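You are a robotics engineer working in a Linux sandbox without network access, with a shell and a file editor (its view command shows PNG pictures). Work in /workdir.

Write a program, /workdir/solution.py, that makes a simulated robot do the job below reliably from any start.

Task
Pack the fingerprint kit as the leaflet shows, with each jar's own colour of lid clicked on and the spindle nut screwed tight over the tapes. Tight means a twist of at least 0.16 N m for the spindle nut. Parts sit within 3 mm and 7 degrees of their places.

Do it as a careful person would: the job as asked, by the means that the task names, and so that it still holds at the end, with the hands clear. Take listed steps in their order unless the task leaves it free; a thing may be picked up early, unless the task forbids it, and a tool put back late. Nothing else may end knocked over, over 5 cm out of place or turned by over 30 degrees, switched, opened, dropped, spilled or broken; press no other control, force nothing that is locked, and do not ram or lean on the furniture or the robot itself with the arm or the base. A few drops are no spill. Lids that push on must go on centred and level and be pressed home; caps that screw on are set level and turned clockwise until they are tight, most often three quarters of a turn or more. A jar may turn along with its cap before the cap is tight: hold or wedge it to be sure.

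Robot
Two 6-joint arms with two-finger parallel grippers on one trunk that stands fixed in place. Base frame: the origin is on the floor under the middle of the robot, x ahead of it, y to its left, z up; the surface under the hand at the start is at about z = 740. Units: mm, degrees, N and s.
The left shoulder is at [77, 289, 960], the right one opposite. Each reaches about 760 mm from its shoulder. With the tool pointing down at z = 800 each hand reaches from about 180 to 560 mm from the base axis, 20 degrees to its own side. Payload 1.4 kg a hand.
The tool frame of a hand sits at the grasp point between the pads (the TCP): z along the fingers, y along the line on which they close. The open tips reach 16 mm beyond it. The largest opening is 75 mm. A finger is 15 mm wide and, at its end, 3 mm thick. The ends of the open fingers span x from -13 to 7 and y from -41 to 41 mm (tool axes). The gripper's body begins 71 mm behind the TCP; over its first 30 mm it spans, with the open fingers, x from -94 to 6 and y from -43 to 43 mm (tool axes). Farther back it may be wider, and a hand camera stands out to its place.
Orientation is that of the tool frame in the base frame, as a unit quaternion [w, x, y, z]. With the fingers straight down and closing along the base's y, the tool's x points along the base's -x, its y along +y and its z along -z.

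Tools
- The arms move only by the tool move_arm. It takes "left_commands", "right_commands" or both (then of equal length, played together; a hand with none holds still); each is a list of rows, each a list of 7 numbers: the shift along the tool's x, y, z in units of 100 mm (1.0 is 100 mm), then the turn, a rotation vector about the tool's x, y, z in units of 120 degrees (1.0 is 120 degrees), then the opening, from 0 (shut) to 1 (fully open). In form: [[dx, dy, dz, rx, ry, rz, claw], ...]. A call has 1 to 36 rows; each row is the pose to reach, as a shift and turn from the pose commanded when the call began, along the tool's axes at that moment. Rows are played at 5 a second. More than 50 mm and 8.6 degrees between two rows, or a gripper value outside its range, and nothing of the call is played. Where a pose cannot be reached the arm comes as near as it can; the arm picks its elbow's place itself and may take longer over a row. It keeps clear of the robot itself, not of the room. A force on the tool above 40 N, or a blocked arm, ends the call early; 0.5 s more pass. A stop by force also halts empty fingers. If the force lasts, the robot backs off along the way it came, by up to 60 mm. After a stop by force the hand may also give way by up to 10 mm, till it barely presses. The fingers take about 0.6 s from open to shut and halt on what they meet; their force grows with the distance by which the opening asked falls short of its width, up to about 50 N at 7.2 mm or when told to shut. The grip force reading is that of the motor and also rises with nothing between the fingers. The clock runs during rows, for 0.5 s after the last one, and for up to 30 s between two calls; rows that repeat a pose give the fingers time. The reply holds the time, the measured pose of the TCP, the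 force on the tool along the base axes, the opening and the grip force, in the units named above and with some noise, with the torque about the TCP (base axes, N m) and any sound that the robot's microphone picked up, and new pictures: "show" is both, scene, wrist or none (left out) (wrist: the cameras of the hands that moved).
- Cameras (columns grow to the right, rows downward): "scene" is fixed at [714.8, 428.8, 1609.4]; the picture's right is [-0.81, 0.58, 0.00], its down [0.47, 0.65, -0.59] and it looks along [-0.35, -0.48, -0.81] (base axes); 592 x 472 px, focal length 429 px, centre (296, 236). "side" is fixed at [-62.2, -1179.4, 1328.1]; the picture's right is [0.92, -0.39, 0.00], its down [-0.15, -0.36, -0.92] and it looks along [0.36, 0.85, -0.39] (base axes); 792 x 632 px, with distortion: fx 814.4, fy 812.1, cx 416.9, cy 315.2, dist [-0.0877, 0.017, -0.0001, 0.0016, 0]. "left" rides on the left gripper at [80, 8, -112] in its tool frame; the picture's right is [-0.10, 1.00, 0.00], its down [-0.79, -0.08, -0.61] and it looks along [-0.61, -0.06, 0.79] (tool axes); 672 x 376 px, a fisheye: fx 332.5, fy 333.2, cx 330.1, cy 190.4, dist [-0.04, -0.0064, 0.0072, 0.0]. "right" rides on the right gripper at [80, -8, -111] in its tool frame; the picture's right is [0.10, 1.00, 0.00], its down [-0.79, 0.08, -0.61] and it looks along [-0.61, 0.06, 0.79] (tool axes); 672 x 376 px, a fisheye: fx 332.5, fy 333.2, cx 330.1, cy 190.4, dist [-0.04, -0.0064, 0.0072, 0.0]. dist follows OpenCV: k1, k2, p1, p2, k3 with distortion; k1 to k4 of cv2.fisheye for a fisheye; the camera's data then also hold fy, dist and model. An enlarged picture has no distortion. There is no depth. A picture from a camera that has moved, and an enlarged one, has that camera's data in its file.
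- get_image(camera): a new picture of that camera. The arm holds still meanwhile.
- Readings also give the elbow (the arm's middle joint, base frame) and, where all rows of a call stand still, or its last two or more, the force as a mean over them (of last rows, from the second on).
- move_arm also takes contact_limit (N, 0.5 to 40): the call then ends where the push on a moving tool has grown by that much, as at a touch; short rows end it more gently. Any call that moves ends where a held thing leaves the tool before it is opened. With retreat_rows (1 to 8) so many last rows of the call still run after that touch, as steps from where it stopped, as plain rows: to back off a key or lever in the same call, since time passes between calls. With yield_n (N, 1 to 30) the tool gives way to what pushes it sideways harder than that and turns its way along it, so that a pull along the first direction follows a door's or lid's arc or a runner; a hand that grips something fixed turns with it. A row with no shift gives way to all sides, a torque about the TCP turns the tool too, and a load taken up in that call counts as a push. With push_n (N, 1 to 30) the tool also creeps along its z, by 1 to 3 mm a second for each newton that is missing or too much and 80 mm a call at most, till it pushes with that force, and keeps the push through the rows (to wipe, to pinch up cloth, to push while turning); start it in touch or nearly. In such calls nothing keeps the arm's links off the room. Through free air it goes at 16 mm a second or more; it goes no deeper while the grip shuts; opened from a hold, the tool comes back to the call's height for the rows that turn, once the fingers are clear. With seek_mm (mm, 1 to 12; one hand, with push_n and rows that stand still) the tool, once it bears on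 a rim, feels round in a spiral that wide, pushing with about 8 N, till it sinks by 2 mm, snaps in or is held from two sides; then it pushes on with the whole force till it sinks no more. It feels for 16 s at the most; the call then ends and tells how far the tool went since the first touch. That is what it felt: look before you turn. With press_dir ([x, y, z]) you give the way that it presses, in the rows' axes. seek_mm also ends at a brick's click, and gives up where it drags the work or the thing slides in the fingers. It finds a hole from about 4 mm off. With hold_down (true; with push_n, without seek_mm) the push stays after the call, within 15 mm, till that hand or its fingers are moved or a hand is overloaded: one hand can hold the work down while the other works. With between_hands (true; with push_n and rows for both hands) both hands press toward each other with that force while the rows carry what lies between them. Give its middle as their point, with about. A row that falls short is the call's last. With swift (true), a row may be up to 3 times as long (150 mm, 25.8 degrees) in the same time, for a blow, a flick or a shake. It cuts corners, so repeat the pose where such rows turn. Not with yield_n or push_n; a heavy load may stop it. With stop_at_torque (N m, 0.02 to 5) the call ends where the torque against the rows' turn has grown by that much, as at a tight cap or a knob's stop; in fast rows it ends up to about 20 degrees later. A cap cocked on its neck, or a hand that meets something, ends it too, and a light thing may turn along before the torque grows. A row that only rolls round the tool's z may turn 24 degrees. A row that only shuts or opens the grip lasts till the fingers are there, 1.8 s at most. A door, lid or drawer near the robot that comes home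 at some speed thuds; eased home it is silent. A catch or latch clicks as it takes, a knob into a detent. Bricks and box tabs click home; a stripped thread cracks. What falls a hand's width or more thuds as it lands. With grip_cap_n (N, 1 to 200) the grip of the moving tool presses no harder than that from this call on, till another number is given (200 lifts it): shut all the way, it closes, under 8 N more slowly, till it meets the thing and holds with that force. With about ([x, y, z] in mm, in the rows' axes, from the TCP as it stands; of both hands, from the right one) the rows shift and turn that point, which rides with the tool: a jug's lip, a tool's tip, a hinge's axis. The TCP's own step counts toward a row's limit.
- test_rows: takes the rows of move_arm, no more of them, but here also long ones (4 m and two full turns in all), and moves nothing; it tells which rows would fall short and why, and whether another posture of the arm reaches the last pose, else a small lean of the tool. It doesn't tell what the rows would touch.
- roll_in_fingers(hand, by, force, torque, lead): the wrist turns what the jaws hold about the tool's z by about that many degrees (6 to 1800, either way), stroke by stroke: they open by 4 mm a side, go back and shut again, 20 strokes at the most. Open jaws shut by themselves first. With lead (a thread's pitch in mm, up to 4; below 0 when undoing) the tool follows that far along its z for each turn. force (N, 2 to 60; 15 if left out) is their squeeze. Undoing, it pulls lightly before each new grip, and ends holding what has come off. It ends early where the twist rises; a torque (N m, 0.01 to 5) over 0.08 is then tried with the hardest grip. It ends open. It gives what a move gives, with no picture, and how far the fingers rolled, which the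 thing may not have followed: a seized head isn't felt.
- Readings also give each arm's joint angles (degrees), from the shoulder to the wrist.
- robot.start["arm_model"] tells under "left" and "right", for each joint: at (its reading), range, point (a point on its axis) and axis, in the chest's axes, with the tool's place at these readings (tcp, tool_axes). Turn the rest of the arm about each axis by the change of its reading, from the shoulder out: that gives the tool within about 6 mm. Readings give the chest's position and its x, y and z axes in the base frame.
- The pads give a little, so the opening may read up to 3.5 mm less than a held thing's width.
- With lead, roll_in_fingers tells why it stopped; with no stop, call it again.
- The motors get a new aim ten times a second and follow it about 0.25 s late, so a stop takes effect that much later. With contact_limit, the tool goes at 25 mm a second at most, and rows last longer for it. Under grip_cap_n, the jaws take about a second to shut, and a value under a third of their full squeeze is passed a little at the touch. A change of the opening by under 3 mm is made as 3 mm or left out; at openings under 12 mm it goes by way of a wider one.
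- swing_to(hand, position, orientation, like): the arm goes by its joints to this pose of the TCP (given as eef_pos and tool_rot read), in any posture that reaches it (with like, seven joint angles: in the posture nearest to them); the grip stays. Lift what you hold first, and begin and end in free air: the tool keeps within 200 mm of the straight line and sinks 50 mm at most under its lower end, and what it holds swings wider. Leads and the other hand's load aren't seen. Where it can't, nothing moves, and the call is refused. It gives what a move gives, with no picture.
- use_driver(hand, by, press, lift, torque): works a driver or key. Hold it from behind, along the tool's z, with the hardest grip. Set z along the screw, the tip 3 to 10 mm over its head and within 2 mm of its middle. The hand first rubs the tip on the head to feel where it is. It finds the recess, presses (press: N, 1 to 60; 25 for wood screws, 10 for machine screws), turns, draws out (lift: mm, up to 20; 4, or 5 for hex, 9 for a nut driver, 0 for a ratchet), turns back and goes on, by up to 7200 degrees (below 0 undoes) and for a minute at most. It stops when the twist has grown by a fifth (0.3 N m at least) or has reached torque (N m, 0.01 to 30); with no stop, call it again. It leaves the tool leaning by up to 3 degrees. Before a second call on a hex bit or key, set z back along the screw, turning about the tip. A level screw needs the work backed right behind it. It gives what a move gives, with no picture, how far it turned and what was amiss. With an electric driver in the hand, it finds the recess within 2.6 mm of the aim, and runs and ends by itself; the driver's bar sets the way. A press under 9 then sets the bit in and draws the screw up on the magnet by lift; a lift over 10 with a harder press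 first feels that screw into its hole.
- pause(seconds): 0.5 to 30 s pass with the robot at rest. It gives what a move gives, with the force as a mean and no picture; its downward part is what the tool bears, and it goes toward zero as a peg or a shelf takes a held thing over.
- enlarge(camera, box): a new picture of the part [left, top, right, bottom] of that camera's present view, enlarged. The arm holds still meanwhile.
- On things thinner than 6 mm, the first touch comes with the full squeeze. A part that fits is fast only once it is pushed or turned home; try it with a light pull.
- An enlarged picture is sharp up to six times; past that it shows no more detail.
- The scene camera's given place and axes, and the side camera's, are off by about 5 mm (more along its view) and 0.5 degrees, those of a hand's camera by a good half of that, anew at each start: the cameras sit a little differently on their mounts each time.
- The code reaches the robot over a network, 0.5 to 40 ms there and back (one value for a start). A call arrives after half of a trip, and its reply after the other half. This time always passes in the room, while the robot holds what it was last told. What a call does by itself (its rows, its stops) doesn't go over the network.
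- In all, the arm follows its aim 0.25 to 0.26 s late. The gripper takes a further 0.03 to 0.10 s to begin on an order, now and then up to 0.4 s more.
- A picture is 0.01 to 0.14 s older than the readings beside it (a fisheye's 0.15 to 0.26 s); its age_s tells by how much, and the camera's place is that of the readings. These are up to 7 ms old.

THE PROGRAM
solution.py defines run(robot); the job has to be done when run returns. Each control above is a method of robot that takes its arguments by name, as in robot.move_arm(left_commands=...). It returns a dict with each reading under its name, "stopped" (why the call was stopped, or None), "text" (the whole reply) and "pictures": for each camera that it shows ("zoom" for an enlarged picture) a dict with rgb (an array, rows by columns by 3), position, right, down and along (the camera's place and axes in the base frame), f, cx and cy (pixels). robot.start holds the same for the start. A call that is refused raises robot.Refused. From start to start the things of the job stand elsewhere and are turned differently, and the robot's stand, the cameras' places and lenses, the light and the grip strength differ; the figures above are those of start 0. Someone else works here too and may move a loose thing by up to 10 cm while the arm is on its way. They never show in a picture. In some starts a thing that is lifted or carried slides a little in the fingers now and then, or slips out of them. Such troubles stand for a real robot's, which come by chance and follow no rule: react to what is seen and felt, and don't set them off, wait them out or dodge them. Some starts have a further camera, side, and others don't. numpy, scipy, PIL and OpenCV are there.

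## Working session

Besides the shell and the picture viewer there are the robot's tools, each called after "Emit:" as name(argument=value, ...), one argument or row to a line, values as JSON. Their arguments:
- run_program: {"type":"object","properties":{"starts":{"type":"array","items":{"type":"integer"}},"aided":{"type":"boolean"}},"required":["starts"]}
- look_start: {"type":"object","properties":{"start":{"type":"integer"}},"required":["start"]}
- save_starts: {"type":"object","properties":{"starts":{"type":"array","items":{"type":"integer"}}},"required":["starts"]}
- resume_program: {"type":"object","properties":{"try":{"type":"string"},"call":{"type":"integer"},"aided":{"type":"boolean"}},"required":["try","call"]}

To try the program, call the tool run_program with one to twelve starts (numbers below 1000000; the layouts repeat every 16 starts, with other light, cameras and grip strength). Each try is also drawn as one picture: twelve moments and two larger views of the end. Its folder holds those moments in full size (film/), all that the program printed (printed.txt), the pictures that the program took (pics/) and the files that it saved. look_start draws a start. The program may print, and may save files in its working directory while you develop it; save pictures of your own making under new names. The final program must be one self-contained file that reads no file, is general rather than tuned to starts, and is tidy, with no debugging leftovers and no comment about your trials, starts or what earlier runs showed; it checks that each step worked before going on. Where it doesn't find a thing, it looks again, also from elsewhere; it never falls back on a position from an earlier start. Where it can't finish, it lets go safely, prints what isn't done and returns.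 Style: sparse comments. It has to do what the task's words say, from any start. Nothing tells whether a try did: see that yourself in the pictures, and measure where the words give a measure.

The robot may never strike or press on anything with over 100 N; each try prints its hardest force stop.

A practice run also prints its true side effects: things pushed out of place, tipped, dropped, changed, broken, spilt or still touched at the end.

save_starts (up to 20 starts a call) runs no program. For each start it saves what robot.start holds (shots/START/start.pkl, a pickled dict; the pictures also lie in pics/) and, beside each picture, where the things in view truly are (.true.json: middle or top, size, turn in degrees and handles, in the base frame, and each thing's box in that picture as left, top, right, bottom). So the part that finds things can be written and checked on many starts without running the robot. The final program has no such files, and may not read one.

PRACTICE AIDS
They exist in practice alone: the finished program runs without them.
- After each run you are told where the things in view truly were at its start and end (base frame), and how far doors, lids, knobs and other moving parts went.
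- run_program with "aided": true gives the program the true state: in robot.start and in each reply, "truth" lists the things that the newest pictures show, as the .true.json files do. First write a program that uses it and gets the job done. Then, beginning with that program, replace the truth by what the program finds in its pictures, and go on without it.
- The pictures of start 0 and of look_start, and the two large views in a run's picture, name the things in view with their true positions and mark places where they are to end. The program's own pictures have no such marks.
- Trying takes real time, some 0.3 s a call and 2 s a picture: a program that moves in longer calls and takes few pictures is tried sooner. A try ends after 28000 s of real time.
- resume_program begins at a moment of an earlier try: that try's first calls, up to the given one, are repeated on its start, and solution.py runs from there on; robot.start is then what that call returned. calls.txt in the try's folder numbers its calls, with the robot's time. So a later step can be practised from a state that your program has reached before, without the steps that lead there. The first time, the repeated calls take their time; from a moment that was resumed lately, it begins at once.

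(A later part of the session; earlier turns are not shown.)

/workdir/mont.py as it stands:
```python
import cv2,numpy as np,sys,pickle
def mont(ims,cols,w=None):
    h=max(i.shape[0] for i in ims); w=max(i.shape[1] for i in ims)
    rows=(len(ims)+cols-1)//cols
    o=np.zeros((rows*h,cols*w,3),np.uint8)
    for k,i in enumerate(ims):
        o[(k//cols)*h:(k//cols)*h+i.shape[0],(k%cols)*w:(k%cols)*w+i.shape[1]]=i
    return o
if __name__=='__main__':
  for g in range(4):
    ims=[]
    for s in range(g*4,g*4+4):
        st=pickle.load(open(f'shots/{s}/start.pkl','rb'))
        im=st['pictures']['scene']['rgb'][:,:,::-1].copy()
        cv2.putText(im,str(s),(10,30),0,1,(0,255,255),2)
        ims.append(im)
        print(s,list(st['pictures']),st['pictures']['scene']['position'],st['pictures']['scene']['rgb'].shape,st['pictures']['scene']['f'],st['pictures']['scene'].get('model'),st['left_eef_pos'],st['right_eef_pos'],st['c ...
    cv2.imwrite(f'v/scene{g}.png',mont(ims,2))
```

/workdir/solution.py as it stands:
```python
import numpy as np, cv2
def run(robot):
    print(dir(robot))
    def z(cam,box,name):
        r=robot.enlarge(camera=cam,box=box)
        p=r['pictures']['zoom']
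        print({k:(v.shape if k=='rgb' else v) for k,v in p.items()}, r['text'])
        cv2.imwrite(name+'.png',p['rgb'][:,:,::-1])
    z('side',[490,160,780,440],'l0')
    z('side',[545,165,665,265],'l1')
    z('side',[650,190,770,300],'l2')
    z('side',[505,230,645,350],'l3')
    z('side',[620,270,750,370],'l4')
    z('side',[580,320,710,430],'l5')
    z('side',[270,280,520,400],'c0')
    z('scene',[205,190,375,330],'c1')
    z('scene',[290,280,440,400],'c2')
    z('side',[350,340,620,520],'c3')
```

```bash
cd /workdir; python3 -c "
import json,glob,pickle,numpy as np
np.set_printoptions(suppress=True,precision=1,linewidth=200)
for s in [0,16,123456,1,17,77777,8,24,1000,9,25,5001,2,18,3,19,4,20,5,21,6,22,7,23,10,26,11,27,12,28,13,29,14,30,15,31]:
    st=pickle.load(open(f'shots/{s}/start.pkl','rb'))
    d={}
    for f in glob.glob(f'shots/{s}/pics/*.true.json'):
        for t in json.load(open(f))['things']:
            d[(t['name'],tuple(t['centre']))]=t
    c=[ (k[1],d[k]['yaw']) for k in d if k[0]=='kit caddy']
    P=st['pictures']
    print(s,s%16,c,P['scene']['position'],P['scene']['f'],P['side']['position'],P['side']['f'],P['side']['rgb'].shape,P['left']['f'],P['left']['cx'],P['right']['f'],st['left_eef_pos'])
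"
python3 -c "
from mont import *
ims=[]
for s in [0,16,123456,1,17,77777]:
    st=pickle.load(open(f'shots/{s}/start.pkl','rb'))
    ims.append(st['pictures']['scene']['rgb'][:,:,::-1])
cv2.imwrite('v/a.png',mont(ims,3))
"
```

```text
0 0 [((383.0, -36.0, 788.0), 5.0)] [ 714.8  428.8 1609.4] 429.4 [  -62.2 -1179.4  1328.1] 814.4 (632, 792, 3) 332.5 330.1 332.5 [318.3, 101.2, 974.1]
16 0 [((383.0, -36.0, 788.0), 5.0)] [ 115.2 -723.2 1507. ] 420.5 [ 523.   691.2 1502.2] 618.3 (632, 792, 3) 332.5 330.1 332.5 [284.1, 420.9, 972.9]
123456 0 [((383.0, -36.0, 788.0), 5.0)] [ 674.1 -650.3 1517.8] 448.8 [  51.5 -389.1 2130. ] 743.7 (632, 792, 3) 332.5 330.1 332.5 [285.7, 421.9, 972.9]
1 1 [((486.0, 30.0, 788.0), -174.0)] [ 128.  -477.1 1699.9] 543.6 [ 619.6  608.  1699.6] 629.1 (632, 792, 3) 332.5 330.1 332.5 [257.9, 468.4, 972.5]
17 1 [((485.0, 30.0, 788.0), -174.0)] [ 249.7  724.8 1557.4] 441.1 [ 713.4 -688.  1557.6] 669.5 (632, 792, 3) 332.5 330.1 332.5 [300.3, 146.5, 1018.4]
77777 1 [((486.0, 30.0, 788.0), -174.0)] [  54.4 -482.2 1648. ] 575.0 [  77.3  813.1 1905.9] 753.6 (632, 792, 3) 332.5 330.1 332.5 [256.2, 464.6, 971.9]
8 8 [((321.0, -46.0, 788.0), 112.0)] [  531.1 -1031.7  1783.5] 611.9 [  94.  -954.8 1105.9] 704.4 (632, 792, 3) 332.5 330.1 332.5 [306.2, 134.0, 973.8]
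24 8 [((321.0, -46.0, 788.0), 112.0)] [ 688.  -808.1 1411.7] 540.4 [-254.4 -611.9 1977.3] 766.2 (632, 792, 3) 332.5 330.1 332.5 [247.9, 478.0, 1004.1]
1000 8 [((321.0, -46.0, 788.0), 112.0)] [  669.8 -1088.9  1662.1] 648.4 [-395.6  903.7 2235.7] 814.4 (632, 792, 3) 332.5 330.1 332.5 [308.6, 127.6, 995.6]
9 9 [((356.0, -18.0, 788.0), -90.0)] [   6.7  669.6 2033.5] 648.4 [ 224.  -688.3 1655.7] 544.6 (632, 792, 3) 332.5 330.1 332.5 [277.7, 434.9, 992.0]
25 9 [((356.0, -18.0, 788.0), -90.0)] [ 478.8  564.1 1751.7] 400.7 [ 111.5 -520.3 1751.7] 501.6 (632, 792, 3) 332.5 330.1 332.5 [277.9, 436.8, 972.5]
5001 9 [((356.0, -18.0, 788.0), -90.0)] [ 572.   795.5 1504.9] 446.7 [ 252.6 -729.3 1617.1] 547.6 (632, 792, 3) 332.5 330.1 332.5 [277.6, 436.8, 972.3]
2 2 [((481.0, -86.0, 788.0), -87.0)] [ 710.   728.1 1941.5] 648.4 [  69.2  658.6 1941.4] 743.5 (632, 792, 3) 332.5 330.1 332.5 [290.8, 411.1, 968.3]
18 2 [((481.0, -86.0, 788.0), -87.0)] [ 327.1  596.9 1465.1] 449.7 [  675.3 -1168.5  1667.9] 814.4 (632, 792, 3) 332.5 330.1 332.5 [268.0, 61.3, 1015.2]
3 3 [((361.0, -88.0, 788.0), -88.0)] [ 509.1  635.3 1559. ] 434.9 [-318.   933.  2117.2] 814.4 (632, 792, 3) 332.5 330.1 332.5 [301.2, 388.0, 969.2]
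19 3 [((361.0, -88.0, 788.0), -88.0)] [ 566.1 -787.3 1540.4] 414.3 [  95.   177.4 1807.2] 668.2 (632, 792, 3) 332.5 330.1 332.5 [301.1, 388.0, 969.4]
4 4 [((445.0, -44.0, 788.0), 98.0)] [ 752.4  896.8 1862.6] 606.3 [ 154.   213.2 1913.4] 709.8 (632, 792, 3) 332.5 330.1 332.5 [319.3, 100.2, 973.5]
20 4 [((445.0, -44.0, 788.0), 98.0)] [-523.1 -933.2 2197.3] 648.4 [ 740.7 1010.  1740.1] 789.4 (632, 792, 3) 332.5 330.1 332.5 [277.2, 434.6, 970.9]
5 5 [((553.0, 1.0, 788.0), 90.0)] [ 672.1 -612.7 1576.8] 430.3 [ 207.1  707.4 1576.8] 562.1 (632, 792, 3) 332.5 330.1 332.5 [254.5, 471.9, 1001.2]
21 5 [((553.0, 1.0, 788.0), 90.0)] [ 634.5  766.9 1980.6] 584.6 [  98.9 -429.5 1698.5] 563.2 (632, 792, 3) 332.5 330.1 332.5 [254.4, 471.9, 1023.9]
6 6 [((379.0, -19.0, 788.0), -86.0)] [ 542.3  785.1 1405.4] 471.5 [  25.8 -789.3 1405.3] 728.4 (632, 792, 3) 332.5 330.1 332.5 [265.2, 65.4, 970.4]
22 6 [((379.0, -19.0, 788.0), -86.0)] [ 546.   667.2 1558.7] 479.7 [ 141.8 -880.5 1277.7] 712.6 (632, 792, 3) 332.5 330.1 332.5 [264.7, 67.2, 1017.7]
7 7 [((375.0, -84.0, 788.0), 97.0)] [-229.5 -845.5 2337.6] 648.4 [ 752.3  395.3 1728. ] 547.2 (632, 792, 3) 332.5 330.1 332.5 [278.3, 429.9, 1003.9]
23 7 [((375.0, -84.0, 788.0), 97.0)] [ 584.5 -628.7 1704. ] 392.7 [ 209.4  520.6 1704.2] 721.4 (632, 792, 3) 332.5 330.1 332.5 [278.4, 429.9, 971.1]
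10 10 [((421.0, 106.0, 788.0), -173.0)] [ 702.5 -524.7 1628. ] 558.8 [-233.6  981.1 1748.2] 814.4 (632, 792, 3) 332.5 330.1 332.5 [297.8, 259.8, 973.5]
26 10 [((421.0, 106.0, 788.0), -173.0)] [-566.1  840.3 1586.9] 648.4 [-354.3 1437.1 1780.3] 814.4 (632, 792, 3) 332.5 330.1 332.5 [304.7, 252.1, 1024.4]
11 11 [((374.0, 42.0, 788.0), 92.0)] [  15.2 -441.9 1699.5] 432.3 [ 648.5  544.8 1699.5] 576.4 (632, 792, 3) 332.5 330.1 332.5 [263.1, 452.9, 993.2]
27 11 [((374.0, 42.0, 788.0), 92.0)] [-222.6 -642.1 1903.2] 648.4 [-226.9 1065.1 2198.8] 814.4 (632, 792, 3) 332.5 330.1 332.5 [308.1, 129.0, 973.9]
12 12 [((500.0, -111.0, 788.0), -90.0)] [   43.  -1062.5  1697.6] 626.2 [ 685.7 -695.  1578.9] 607.0 (632, 792, 3) 332.5 330.1 332.5 [291.7, 409.0, 967.9]
28 12 [((500.0, -111.0, 788.0), -90.0)] [ 762.6 -795.3 1414.7] 510.2 [  -48.6 -1465.7  1800. ] 814.4 (632, 792, 3) 332.5 330.1 332.5 [291.3, 409.0, 967.9]
13 13 [((529.0, 61.0, 788.0), -98.0)] [ 130.8  566.3 1766.2] 556.9 [ 729.9 1121.4 1742.4] 792.7 (632, 792, 3) 332.5 330.1 332.5 [318.6, 236.2, 969.4]
29 13 [((529.0, 61.0, 788.0), -98.0)] [ 343.7  834.3 1583.5] 510.7 [ -64.4 -591.3 2031.9] 787.4 (632, 792, 3) 332.5 330.1 332.5 [236.8, 489.0, 968.7]
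14 14 [((407.0, -65.0, 788.0), -86.0)] [ 777.2  631.6 1467.4] 463.2 [ 196.5 -873.5 1424. ] 683.9 (632, 792, 3) 332.5 330.1 332.5 [280.1, 433.4, 967.8]
30 14 [((407.0, -65.0, 788.0), -86.0)] [-184.2 -730.6 1932.1] 610.5 [ 729.4  450.1 1666.1] 572.0 (632, 792, 3) 332.5 330.1 332.5 [277.6, 430.1, 967.1]
15 15 [((385.0, -62.0, 788.0), -90.0)] [ 649.5  506.7 1641.6] 563.7 [-371.6  781.  2167.1] 814.4 (632, 792, 3) 332.5 330.1 332.5 [284.7, 419.8, 966.8]
31 15 [((385.0, -62.0, 788.0), -90.0)] [ 715.6  548.2 1580.5] 584.1 [-355.2  877.8 2107.8] 814.4 (632, 792, 3) 332.5 330.1 332.5 [284.9, 419.1, 966.3]
```

View /workdir/v/a.png

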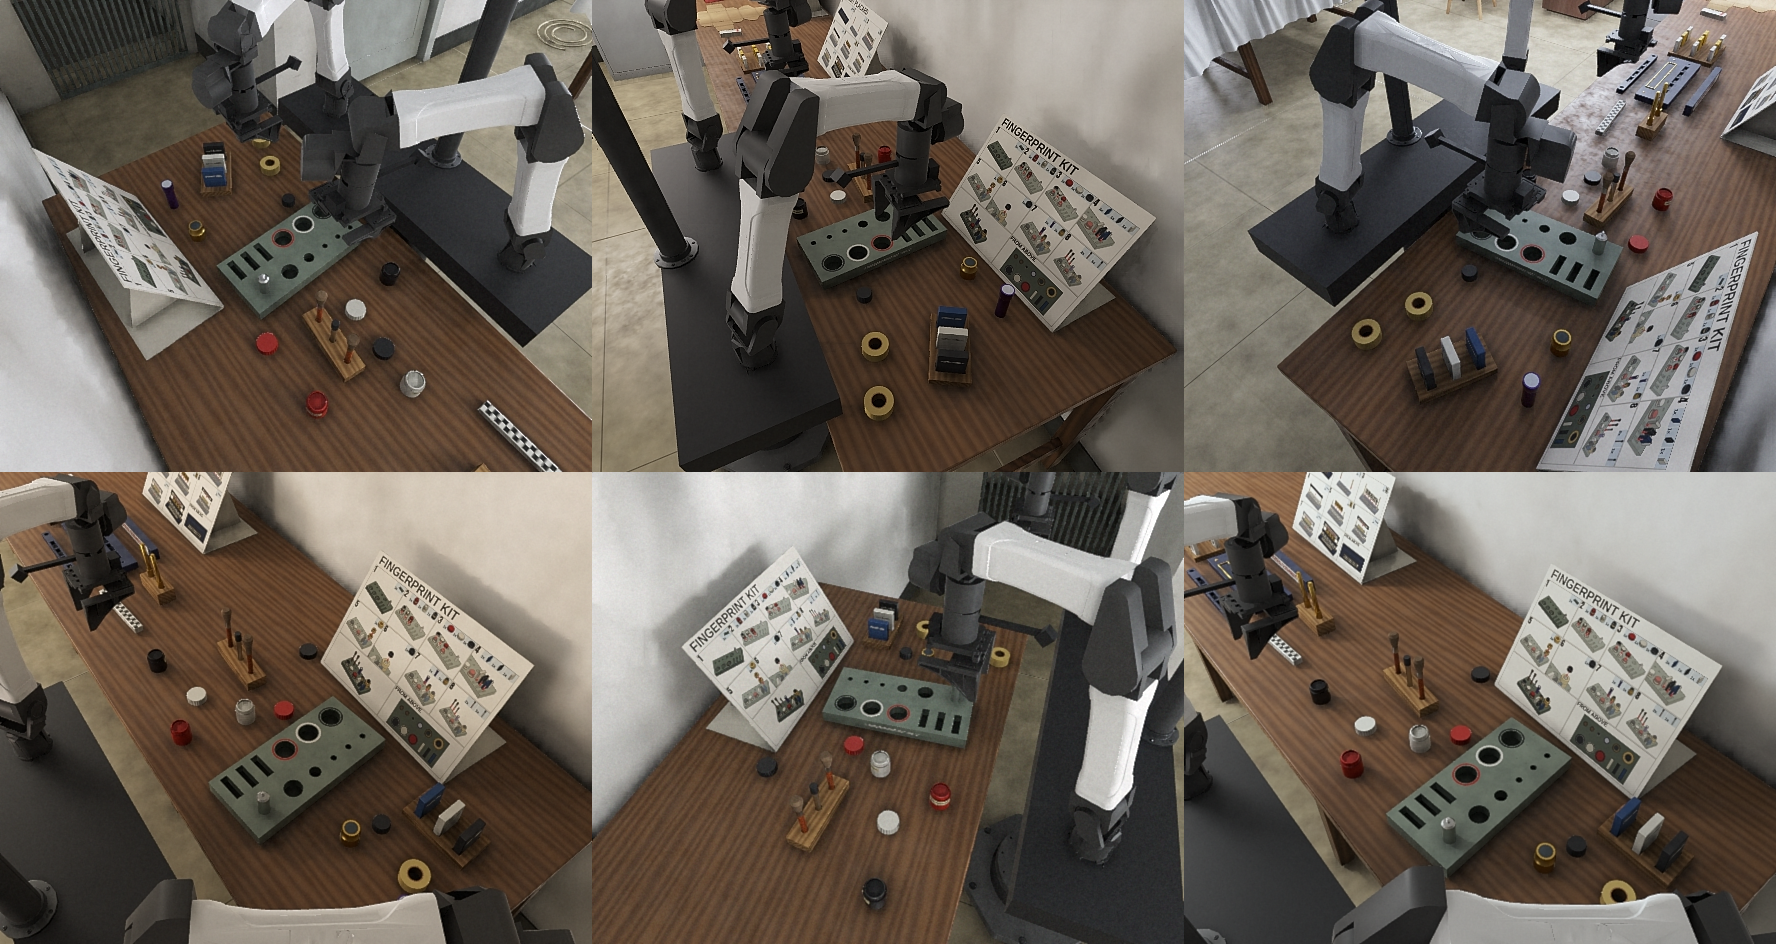

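```bash
cd /workdir; cat > kin0.py <<'E'
import numpy as np,pickle
from scipy.spatial.transform import Rotation as Rot
np.set_printoptions(suppress=True,precision=2,linewidth=200)
IDX=[0,1,3,4,5,6]
def fk_all(m,q):
    R=np.eye(3);t=np.zeros(3);pts=[];axs=[]
    for i in IDX:
        a=np.array(m['axis'][i]);a/=np.linalg.norm(a);p=np.array(m['point'][i])
        pts.append(R@p+t);axs.append(R@a)
        r=Rot.from_rotvec(a*np.radians(q[i]-m['at'][i])).as_matrix()
        t=R@(p-r@p)+t;R=R@r
    return np.array(pts),np.array(axs),R@np.array(m['tcp'])+t,R@np.array(m['tool_axes']).T
if __name__=='__main__':
  for s in (0,5):
    st=pickle.load(open(f'shots/{s}/start.pkl','rb'))
    for h in ('left','right'):
        m=st['arm_model'][h]
        p,a,t,R=fk_all(m,[0,0,0,90,90,90,0])
        print(s,h);print(np.c_[p,a]);print(t,R.ravel())
        q=st[h+'_joint angles'];print(fk_all(m,q)[2]+st['chest position'],st[h+'_eef_pos'])
E
python3 kin0.py
```

```text
0 left
[[ 60.   300.   -40.9    0.     0.    -1.  ]
 [ 80.   299.92  -0.    -0.     1.     0.  ]
 [ 79.95 299.98 264.    -0.     1.     0.  ]
 [324.99 299.97 324.04  -0.     1.     0.  ]
 [364.47 300.   250.     1.     0.    -0.  ]
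 [324.94 300.   214.73  -0.    -0.     1.  ]]
[280.97 300.03  83.75] [-1. -0.  0. -0.  1.  0. -0.  0. -1.]
[318.43 101.54 974.32] [318.3, 101.2, 974.1]
0 right
[[  60.   -300.    -40.9     0.      0.      1.  ]
 [  79.96 -300.     -0.     -0.      1.      0.  ]
 [  80.04 -300.02  264.     -0.      1.     -0.  ]
 [ 324.96 -299.98  324.02   -0.      1.     -0.  ]
 [ 364.5  -300.03  250.01   -1.     -0.      0.  ]
 [ 324.98 -300.01  214.72   -0.      0.     -1.  ]]
[ 280.97 -299.99   83.68] [-1. -0. -0. -0.  1.  0.  0.  0. -1.]
[ 325.52 -224.4   973.83] [325.1, -224.5, 973.6]
5 left
[[ 60.   300.   -40.9    0.     0.    -1.  ]
 [ 80.06 299.99   0.    -0.     1.     0.  ]
 [ 80.   299.98 263.97  -0.     1.     0.  ]
 [324.99 299.93 323.97  -0.     1.     0.  ]
 [364.48 299.98 249.96   1.     0.     0.  ]
 [325.   300.04 214.67  -0.     0.     1.  ]]
[281.05 300.02  83.65] [-1.  0.  0.  0.  1. -0. -0. -0. -1.]
[ 254.31  471.83 1000.88] [254.5, 471.9, 1001.2]
5 right
[[  60.   -300.    -40.9     0.      0.      1.  ]
 [  80.   -300.     -0.      0.      1.      0.  ]
 [  80.02 -299.97  264.02    0.      1.      0.  ]
 [ 325.02 -300.    323.95    0.      1.      0.  ]
 [ 364.51 -300.05  249.93   -1.      0.      0.  ]
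 [ 325.   -299.95  214.65   -0.     -0.     -1.  ]]
[ 281.06 -300.01   83.69] [-1.  0. -0.  0.  1. -0.  0. -0. -1.]
[ 300.77 -145.23 1014.65] [300.9, -145.0, 1014.9]
```

```bash
cd /workdir
cat > base.py <<'E'
import numpy as np, cv2, pickle, time
from scipy.spatial.transform import Rotation as Rot
np.set_printoptions(suppress=True,precision=2,linewidth=200)
SIDE={'left':1,'right':-1}
def pose(R,p):
    T=np.eye(4);T[:3,:3]=R;T[:3,3]=p;return T
def rv(v): return Rot.from_rotvec(v).as_matrix()
def logR(R): return Rot.from_matrix(R).as_rotvec()
def inv(T): return pose(T[:3,:3].T,-T[:3,:3].T@T[:3,3])
def rz(d): return rv([0,0,np.radians(d)])
def ry(d): return rv([0,np.radians(d),0])
def rx(d): return rv([np.radians(d),0,0])
DOWN=np.diag([-1.,1,-1])
def tool(p,heading,pitch): return pose(rz(heading)@ry(-pitch)@DOWN,p)
def read(r,h):
    w,x,y,z=r[h+'_tool_rot'];return pose(Rot.from_quat([x,y,z,w]).as_matrix(),r[h+'_eef_pos'])
def joints(r,h): return np.array(r[h+'_joint angles'])[[0,1,3,4,5,6]]
PTS=np.array([[0,0,0],[20,0,0],[20,0,264],[265,0,324],[265,0,250],[265,0,250.]])
Q0=np.array([0,0,90,90,90,0.])
LO=np.array([-148,-88,2,-88,2,-118.]);HI=np.array([173,118,175,88,178,118.])
def axes(h):
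    s=SIDE[h];return np.array([[0,0,-s],[0,1,0],[0,1,0],[0,1,0],[s,0,0],[0,0,s]],float)
def fk(h,q,full=False):
    R=np.eye(3);t=np.array([60,300.*SIDE[h],960]);P=[];A=[]
    for p,a,d in zip(PTS,axes(h),np.radians(q-Q0)):
        P.append(R@p+t);A.append(R@a);r=rv(a*d);t=R@(p-r@p)+t;R=R@r
    T=pose(R@DOWN,R@np.array([221,0,83.7])+t)
    return (T,np.array(P),np.array(A)) if full else T
def ik(h,T):
    s=SIDE[h];W=T[:3,3]-166.3*T[:3,2]-44*T[:3,0]-[60,300*s,960]
    az=np.arctan2(W[1],W[0]);R=rv([0,0,-az])@T[:3,:3]@DOWN
    a,b,c=Rot.from_matrix(R).as_euler('YXZ')
    u=np.hypot(W[0],W[1])-20+74*np.sin(a);v=W[2]+74*np.cos(a)
    L1,L2=264,np.hypot(245,60);d=np.hypot(u,v)
    k=(d*d-L1*L1-L2*L2)/(2*L1*L2)
    if k>1: return None
    e=np.arccos(k);q2=np.arctan2(u,v)-np.arctan2(L2*np.sin(e),L1+L2*np.cos(e))
    q3=e+np.arctan2(60,245)
    return np.degrees([-s*az,q2,q3,a-q2-q3+np.pi,np.pi/2+s*b,s*c])
def ok(q,m=2): return q is not None and (q>LO+m).all() and (q<HI-m).all()
class Bot:
    def __init__(s,robot):
        s.r=robot;s.last=robot.start;s.cmd={h:read(robot.start,h) for h in SIDE};s.claw={h:1. for h in SIDE};s.log=[('start',{},robot.start,dict(s.cmd))]
    def call(s,name,**k):
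        t=time.time();r=getattr(s.r,name)(**k)
        if 'left_eef_pos' in r or 'right_eef_pos' in r: s.last={**s.last,**r}
        s.log.append((name,k,r,dict(s.cmd)));return r
    def T(s,h): return read(s.last,h)
    def rows(s,h,Ts,step=40,ang=7,claw=None,hold=0):
        if claw is not None: s.claw[h]=claw
        C=s.cmd[h];A=C;rows=[]
        for B in Ts:
            w=logR(A[:3,:3].T@B[:3,:3]);d=B[:3,3]-A[:3,3]
            n=max(1,int(np.ceil(max(np.linalg.norm(d)/step,np.degrees(np.linalg.norm(w))/ang))))
            for i in range(1,n+1):
                X=inv(C)@pose(A[:3,:3]@rv(w*i/n),A[:3,3]+d*i/n)
                rows.append([*map(float,X[:3,3]/100),*map(float,np.degrees(logR(X[:3,:3]))/120),float(s.claw[h])])
            A=B
        return rows+[rows[-1]]*hold
    def go(s,h,*Ts,step=40,ang=7,claw=None,hold=0,**k):
        rows=s.rows(h,Ts,step,ang,claw,hold);s.cmd[h]=Ts[-1]
        return s.call('move_arm',**{h+'_commands':rows},**k)
    def err(s,h):
        M=s.T(h);C=s.cmd[h];return np.r_[M[:3,3]-C[:3,3],np.degrees(logR(M[:3,:3]@C[:3,:3].T))]
    def save(s,n='log.pkl'): pickle.dump(s.log,open(n,'wb'))
E
python3 -c "
from base import *
for s in (0,5):
  st=pickle.load(open(f'shots/{s}/start.pkl','rb'))
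  for h in SIDE:
    q=joints(st,h);print(q,ik(h,read(st,h)),np.abs(fk(h,q)-read(st,h)).max())
q=np.array([20,30,70,50,60,40.])
for h in SIDE: print(ik(h,fk(h,q)))
for z in (750,790,835):
  print('z',z)
  for pitch in (-40,-30,-20,-10,0,10,20,25,30,35,40,45,50,60):
    row=[]
    for hd in (0,20,40,60,80,100,110,120,130,140):
        rr=[r for r in range(100,800,4) if (lambda q: ok(q) and q[2]>28)(ik('left',tool([60+r,300,z],hd,pitch)))]
        row.append(f'{min(rr)}-{max(rr)}' if rr else '   -   ')
    print(pitch,' '.join(row))
"
```

```text
[33.1 19.4 83.1 77.  89.5 32.5] [33.22 19.42 83.08 77.   89.64 32.65] 0.37546385142482563
[13.6  9.7 95.4 74.4 89.6 13.1] [13.6   9.65 95.5  74.41 89.63 13.14] 0.44153532900264736
[-35.7   4.7  94.9  80.2  90.3 -35.2] [-35.68   4.73  94.84  80.22  90.28 -35.22] 0.21675152482112026
[28.4 11.6 83.8 84.2 89.6 27.9] [28.4  11.57 83.81 84.14 89.6  27.94] 0.16154083051623047
[20. 30. 70. 50. 60. 40.]
[20. 30. 70. 50. 60. 40.]
z 750
-40 100-300 100-312 100-340 100-392 100-460 100-528 100-568 100-604 100-392 100-264
-30 100-352 100-360 100-388 100-428 100-480 100-536 100-564 100-596 100-376 184-244
-20 100-404 100-408 100-428 100-456 100-496 100-540 100-560 108-584 148-336 180-208
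-10 100-444 100-448 100-460 100-484 100-508 100-540 108-552 128-568 148-260    -   
0 100-484 100-488 100-496 100-504 100-520 108-536 116-544 124-548 132-160    -   
10 108-528 108-528 108-528 108-528 108-528 108-528 112-528 112-172    -       -   
20 152-572 148-568 140-560 128-548 112-536 100-520 176-512    -       -       -   
25 172-592 168-588 156-576 132-560 108-536 120-516 416-504    -       -       -   
30 196-612 188-608 168-592 136-568 100-540 188-508    -       -       -       -   
35 216-632 208-624 180-608 132-576 108-540 272-500    -       -       -       -   
40 236-652 228-644 192-624 120-588 136-540 380-492    -       -       -       -   
45 256-668 244-660 200-636 112-596 172-540    -       -       -       -       -   
50 268-684 256-676 208-648 132-604 208-536    -       -       -       -       -   
60 332-712 300-704 136-672 172-616 296-532    -       -       -       -       -   
z 790
-40 100-288 100-296 100-324 100-380 100-456 100-532 100-568 100-604 100-392 100-264
-30 100-340 100-348 100-376 100-420 100-480 100-536 100-564 100-592 100-376 180-244
-20 100-392 100-400 100-420 100-456 100-492 100-536 100-560 100-580 128-336 168-208
-10 100-440 100-448 100-460 100-480 100-504 100-536 100-548 100-564 124-260 144-156
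0 100-480 100-484 100-492 100-504 100-516 100-532 100-540 100-548 104-160    -   
10 100-524 100-524 100-524 100-524 100-524 100-524 100-524 100-172    -       -   
20 124-568 120-564 112-556 100-544 100-532 100-516 176-508    -       -       -   
25 148-588 144-584 128-572 100-556 100-532 120-512 416-500    -       -       -   
30 176-608 168-604 140-588 100-564 100-536 188-504    -       -       -       -   
35 200-628 192-624 156-604 100-576 108-536 272-496    -       -       -       -   
40 228-648 216-640 172-620 100-584 136-536 380-484    -       -       -       -   
45 248-668 236-660 184-636 112-592 172-536    -       -       -       -       -   
50 268-684 256-676 196-648 132-600 208-536    -       -       -       -       -   
60 300-716 284-704 136-676 172-616 296-528    -       -       -       -       -   
z 835
-40 100-260 100-268 100-300 100-360 100-444 100-528 100-564 100-604 100-392 100-264
-30 100-316 100-324 100-352 100-404 100-468 100-532 100-560 100-588 100-376 100-244
-20 100-372 100-380 100-404 100-440 100-488 100-532 100-552 100-576 100-336 100-208
-10 100-428 100-432 100-448 100-472 100-496 100-528 100-544 100-556 100-260 100-156
0 100-472 100-476 100-484 100-492 100-508 100-524 100-532 100-536 100-160    -   
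10 100-516 100-516 100-516 100-516 100-516 100-516 100-516 100-172    -       -   
20 100-556 100-556 100-548 100-536 100-524 100-508 176-496    -       -       -   
25 100-580 100-576 100-564 100-548 100-524 120-500 416-480    -       -       -   
30 100-600 100-596 100-580 100-556 100-528 188-488    -       -       -       -   
35 100-624 100-616 100-596 100-568 108-528 272-480    -       -       -       -   
40 176-644 100-636 100-612 100-576 136-528 380-464    -       -       -       -   
45 216-664 100-656 100-628 112-588 172-528    -       -       -       -       -   
50 248-684 228-672 104-644 132-596 208-528    -       -       -       -       -   
60 296-716 276-704 136-672 172-616 296-524    -       -       -       -       -   /workdir/base.py:37: RuntimeWarning: invalid value encountered in arccos
  e=np.arccos(k);q2=np.arctan2(u,v)-np.arctan2(L2*np.sin(e),L1+L2*np.cos(e))
```

```bash
cd /workdir; cat > exp.py <<'E'
from base import *
#MAIN
def run(robot):
    b=Bot(robot);h='right'
    def show(tag,r,t0):
        print(tag,'rt %.1f'%(time.time()-t0),'clk',r.get('clock'),'err',b.err(h),'F',r[h+'_force'],r[h+'_ft_torque'],'q',joints(b.last,h),r['stopped'])
    t0=time.time();r=b.go(h,tool([330,-100,950],30,0),show='wrist');show('a',r,t0);print(r['text'])
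    print(b.call('test_rows',right_commands=[[0,0,0,0,0,0,1],[-3,0,0,0,0,0,1]]))
    for p,hd,pi in [([330,-100,900],30,0),([330,-100,860],30,0),([330,0,860],45,0),([330,60,860],60,0),([350,-100,870],0,0),([350,-100,880],90,0),([350,-60,870],40,25),([350,-60,870],-30,0)]:
        t0=time.time();r=b.go(h,tool(p,hd,pi),show='wrist');show(str(p),r,t0)
    t0=time.time();r=b.call('enlarge',camera='right',box=[230,100,430,230]);print(time.time()-t0,r.keys(),{k:v for k,v in r['pictures']['zoom'].items() if k!='rgb'})
    t0=time.time();r=b.call('get_image',camera='right');print(time.time()-t0,r.keys())
    t0=time.time();r=b.call('get_image',camera='scene');print(time.time()-t0)
    T0=tool([330,-50,860],40,0)
    r=b.go(h,T0,show='wrist');show('T0',r,t0)
    t0=time.time();r=b.call('pause',seconds=2);show('pause',r,t0)
    for ax in range(3):
        for d in [1,2,3,4,6,8,7,6,5,4,2,0,-2,0]:
            T=T0.copy();T[ax,3]+=d
            t0=time.time();r=b.go(h,T,**({'show':'wrist'} if d in(0,4,8) else {}));print(ax,d,b.T(h)[:3,3]-T0[:3,3],end=' ');show('',r,t0)
    b.save()
E
cat > mk.sh <<'E'
#!/bin/bash
# mk.sh lib1 lib2 ... main : concatenates into solution.py
python3 - "$@" <<'P'
import sys,re
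out=''
for f in sys.argv[1:]:
    s=open(f).read()
    if '#MAIN' in s: s=s.split('#MAIN',1)[1]
    out+=s
open('solution.py','w').write(out)
P
E
chmod +x mk.sh; ./mk.sh base.py exp.py
```

```text
(no output)
```

Emit:
run_program(
  starts=[9],
)

```text
start 9: the program ran to its end; ended at 53 s after 57 calls; force stops 0; side effects: none; picture: runs/005_start9/film.png
truly, at the start (base frame, mm): kit caddy middle [356.0, -18.0, 788.0], turned -90.0 degrees; powder jar middle [594.0, 66.0, 763.0], turned 18.0 degrees; powder jar middle [636.0, 437.0, 763.0], turned -166.0 degrees; powder jar middle [473.0, 401.0, 763.0], turned 89.0 degrees; powder brush middle [565.0, 318.0, 813.0], turned -83.0 degrees; powder brush middle [578.0, 215.0, 813.0], turned -83.0 degrees; magnetic wand middle [571.0, 266.0, 797.0], turned -83.0 degrees; card pack middle [555.0, -340.0, 781.0], turned -90.0 degrees; card pack middle [555.0, -388.0, 781.0], turned -90.0 degrees; ink box middle [555.0, -292.0, 781.0], turned -90.0 degrees; ultraviolet torch middle [404.0, -307.0, 783.0], turned 15.0 degrees; brass loupe middle [644.0, -230.0, 762.0], turned -74.0 degrees; lifting tape roll middle [341.0, -446.0, 752.0], turned 156.0 degrees; lifting tape roll middle [545.0, -172.0, 752.0], turned 99.0 degrees; jar lid middle [293.0, 252.0, 747.0], turned 33.0 degrees; jar lid middle [417.0, 212.0, 747.0], turned -21.0 degrees
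truly, at the end (base frame, mm): kit caddy middle [356.0, -18.0, 788.0], turned -90.0 degrees; powder jar middle [594.0, 66.0, 763.0], turned 18.0 degrees; powder jar middle [636.0, 437.0, 763.0], turned -166.0 degrees; powder jar middle [473.0, 401.0, 763.0], turned 89.0 degrees; powder brush middle [565.0, 318.0, 813.0], turned -83.0 degrees; powder brush middle [578.0, 215.0, 813.0], turned -83.0 degrees; magnetic wand middle [571.0, 266.0, 797.0], turned -83.0 degrees; card pack middle [555.0, -340.0, 781.0], turned -90.0 degrees; card pack middle [555.0, -388.0, 781.0], turned -90.0 degrees; ink box middle [555.0, -292.0, 781.0], turned -90.0 degrees; ultraviolet torch middle [404.0, -307.0, 783.0], turned 15.0 degrees; brass loupe middle [644.0, -230.0, 762.0], turned -74.0 degrees; lifting tape roll middle [341.0, -446.0, 752.0], turned 156.0 degrees; lifting tape roll middle [545.0, -172.0, 752.0], turned 99.0 degrees; jar lid middle [293.0, 252.0, 747.0], turned 33.0 degrees; jar lid middle [417.0, 212.0, 747.0], turned -21.0 degrees
t 0.3 clk 41.7 err [-0.9  -0.7  -0.9  -0.55  0.17 -0.38] F [4.4, 5.6, -0.5] [-0.02, 0.02, -0.01] q [42.4 35.1 86.5 59.  90.3  2.8] None
1 0 [-1.6 -2.1 -1.3]  rt 0.9 clk 42.5 err [-1.6  -2.1  -1.3  -0.59  0.27 -0.23] F [-1.0, -2.2, -1.3] [-0.02, 0.0, 0.01] q [42.5 35.1 86.5 59.  90.3  2.8] None
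2 1 [-0.4 -0.6 -0.1]  rt 0.3 clk 43.2 err [-0.4  -0.6  -1.1  -0.36 -0.01 -0.23] F [-1.9, -1.7, -1.9] [-0.03, 0.01, 0.0] q [42.6 35.1 86.2 59.  90.3  2.8] None
2 2 [ 0.1 -0.4  0.4]  rt 0.3 clk 43.9 err [ 0.1  -0.4  -1.6  -0.36 -0.01 -0.23] F [-0.9, -1.5, -2.2] [0.0, 0.02, 0.01] q [42.5 35.1 86.1 59.  90.3  2.8] None
2 3 [ 0.1 -0.4  0.5]  rt 0.3 clk 44.6 err [ 0.1  -0.4  -2.5  -0.32 -0.12 -0.23] F [-1.9, -0.1, -2.2] [0.0, -0.03, 0.01] q [42.5 35.1 86.1 59.  90.3  2.8] None
2 4 [ 0.2 -0.4  0.9]  rt 0.9 clk 45.3 err [ 0.2  -0.4  -3.1  -0.32 -0.12 -0.23] F [0.3, -0.1, -2.8] [0.02, -0.06, 0.0] q [42.5 35.  86.  59.1 90.3  2.8] None
2 6 [0.5 0.1 2.7]  rt 0.4 clk 46.1 err [ 0.5   0.1  -3.3  -0.32 -0.12 -0.23] F [0.8, 0.3, -3.0] [0.03, -0.09, -0.05] q [42.6 35.  85.7 59.4 90.3  2.8] None
2 8 [0.6 0.7 4.9]  rt 0.9 clk 46.8 err [ 0.6   0.7  -3.1  -0.18 -0.19 -0.23] F [2.1, 1.9, -3.2] [0.04, -0.03, 0.02] q [42.6 34.9 85.3 59.8 90.3  2.8] None
2 7 [0.6 0.3 4.8]  rt 0.3 clk 47.5 err [ 0.6   0.3  -2.2  -0.18 -0.19 -0.23] F [4.9, 3.7, 1.4] [0.01, -0.06, -0.04] q [42.6 34.8 85.4 59.8 90.3  2.8] None
2 6 [0.6 0.3 4.8]  rt 0.4 clk 48.2 err [ 0.6   0.3  -1.2  -0.18 -0.19 -0.23] F [4.1, 4.2, 0.0] [0.05, -0.06, -0.01] q [42.6 34.8 85.4 59.8 90.3  2.8] None
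2 5 [ 0.1 -0.6  3.9]  rt 0.3 clk 49.0 err [ 0.1  -0.6  -1.1  -0.36 -0.01 -0.23] F [3.9, 3.6, -1.0] [-0.03, 0.03, -0.01] q [42.6 34.8 85.6 59.8 90.3  2.8] None
2 4 [-0.8 -0.7  3.2]  rt 0.9 clk 49.7 err [-0.8  -0.7  -0.8  -0.51  0.06 -0.23] F [2.8, 2.0, 0.1] [-0.02, 0.01, -0.02] q [42.6 34.9 85.8 59.7 90.3  2.8] None
2 2 [-1.  -1.3  2. ]  rt 0.4 clk 50.4 err [-1.   -1.3   0.   -0.51  0.06 -0.23] F [1.9, 2.1, 1.7] [-0.05, 0.02, -0.02] q [42.5 34.9 86.1 59.4 90.3  2.8] None
2 0 [-1.  -1.   0.9]  rt 0.9 clk 51.1 err [-1.   -1.    0.9  -0.36 -0.01 -0.23] F [0.9, 0.6, 1.2] [-0.04, 0.05, -0.05] q [42.6 34.9 86.3 59.1 90.3  2.8] None
2 -2 [-0.8 -0.6 -0.9]  rt 0.3 clk 51.8 err [-0.8  -0.6   1.1  -0.36 -0.01 -0.23] F [0.8, 0.1, 2.1] [-0.04, 0.04, -0.03] q [42.6 35.  86.5 58.7 90.3  2.8] None
2 0 [-0.5 -0.7 -0.7]  rt 0.9 clk 52.5 err [-0.5  -0.7  -0.7  -0.32 -0.12 -0.23] F [2.0, 2.6, 1.0] [-0.03, 0.02, -0.03] q [42.6 34.9 86.6 58.6 90.3  2.8] None
```

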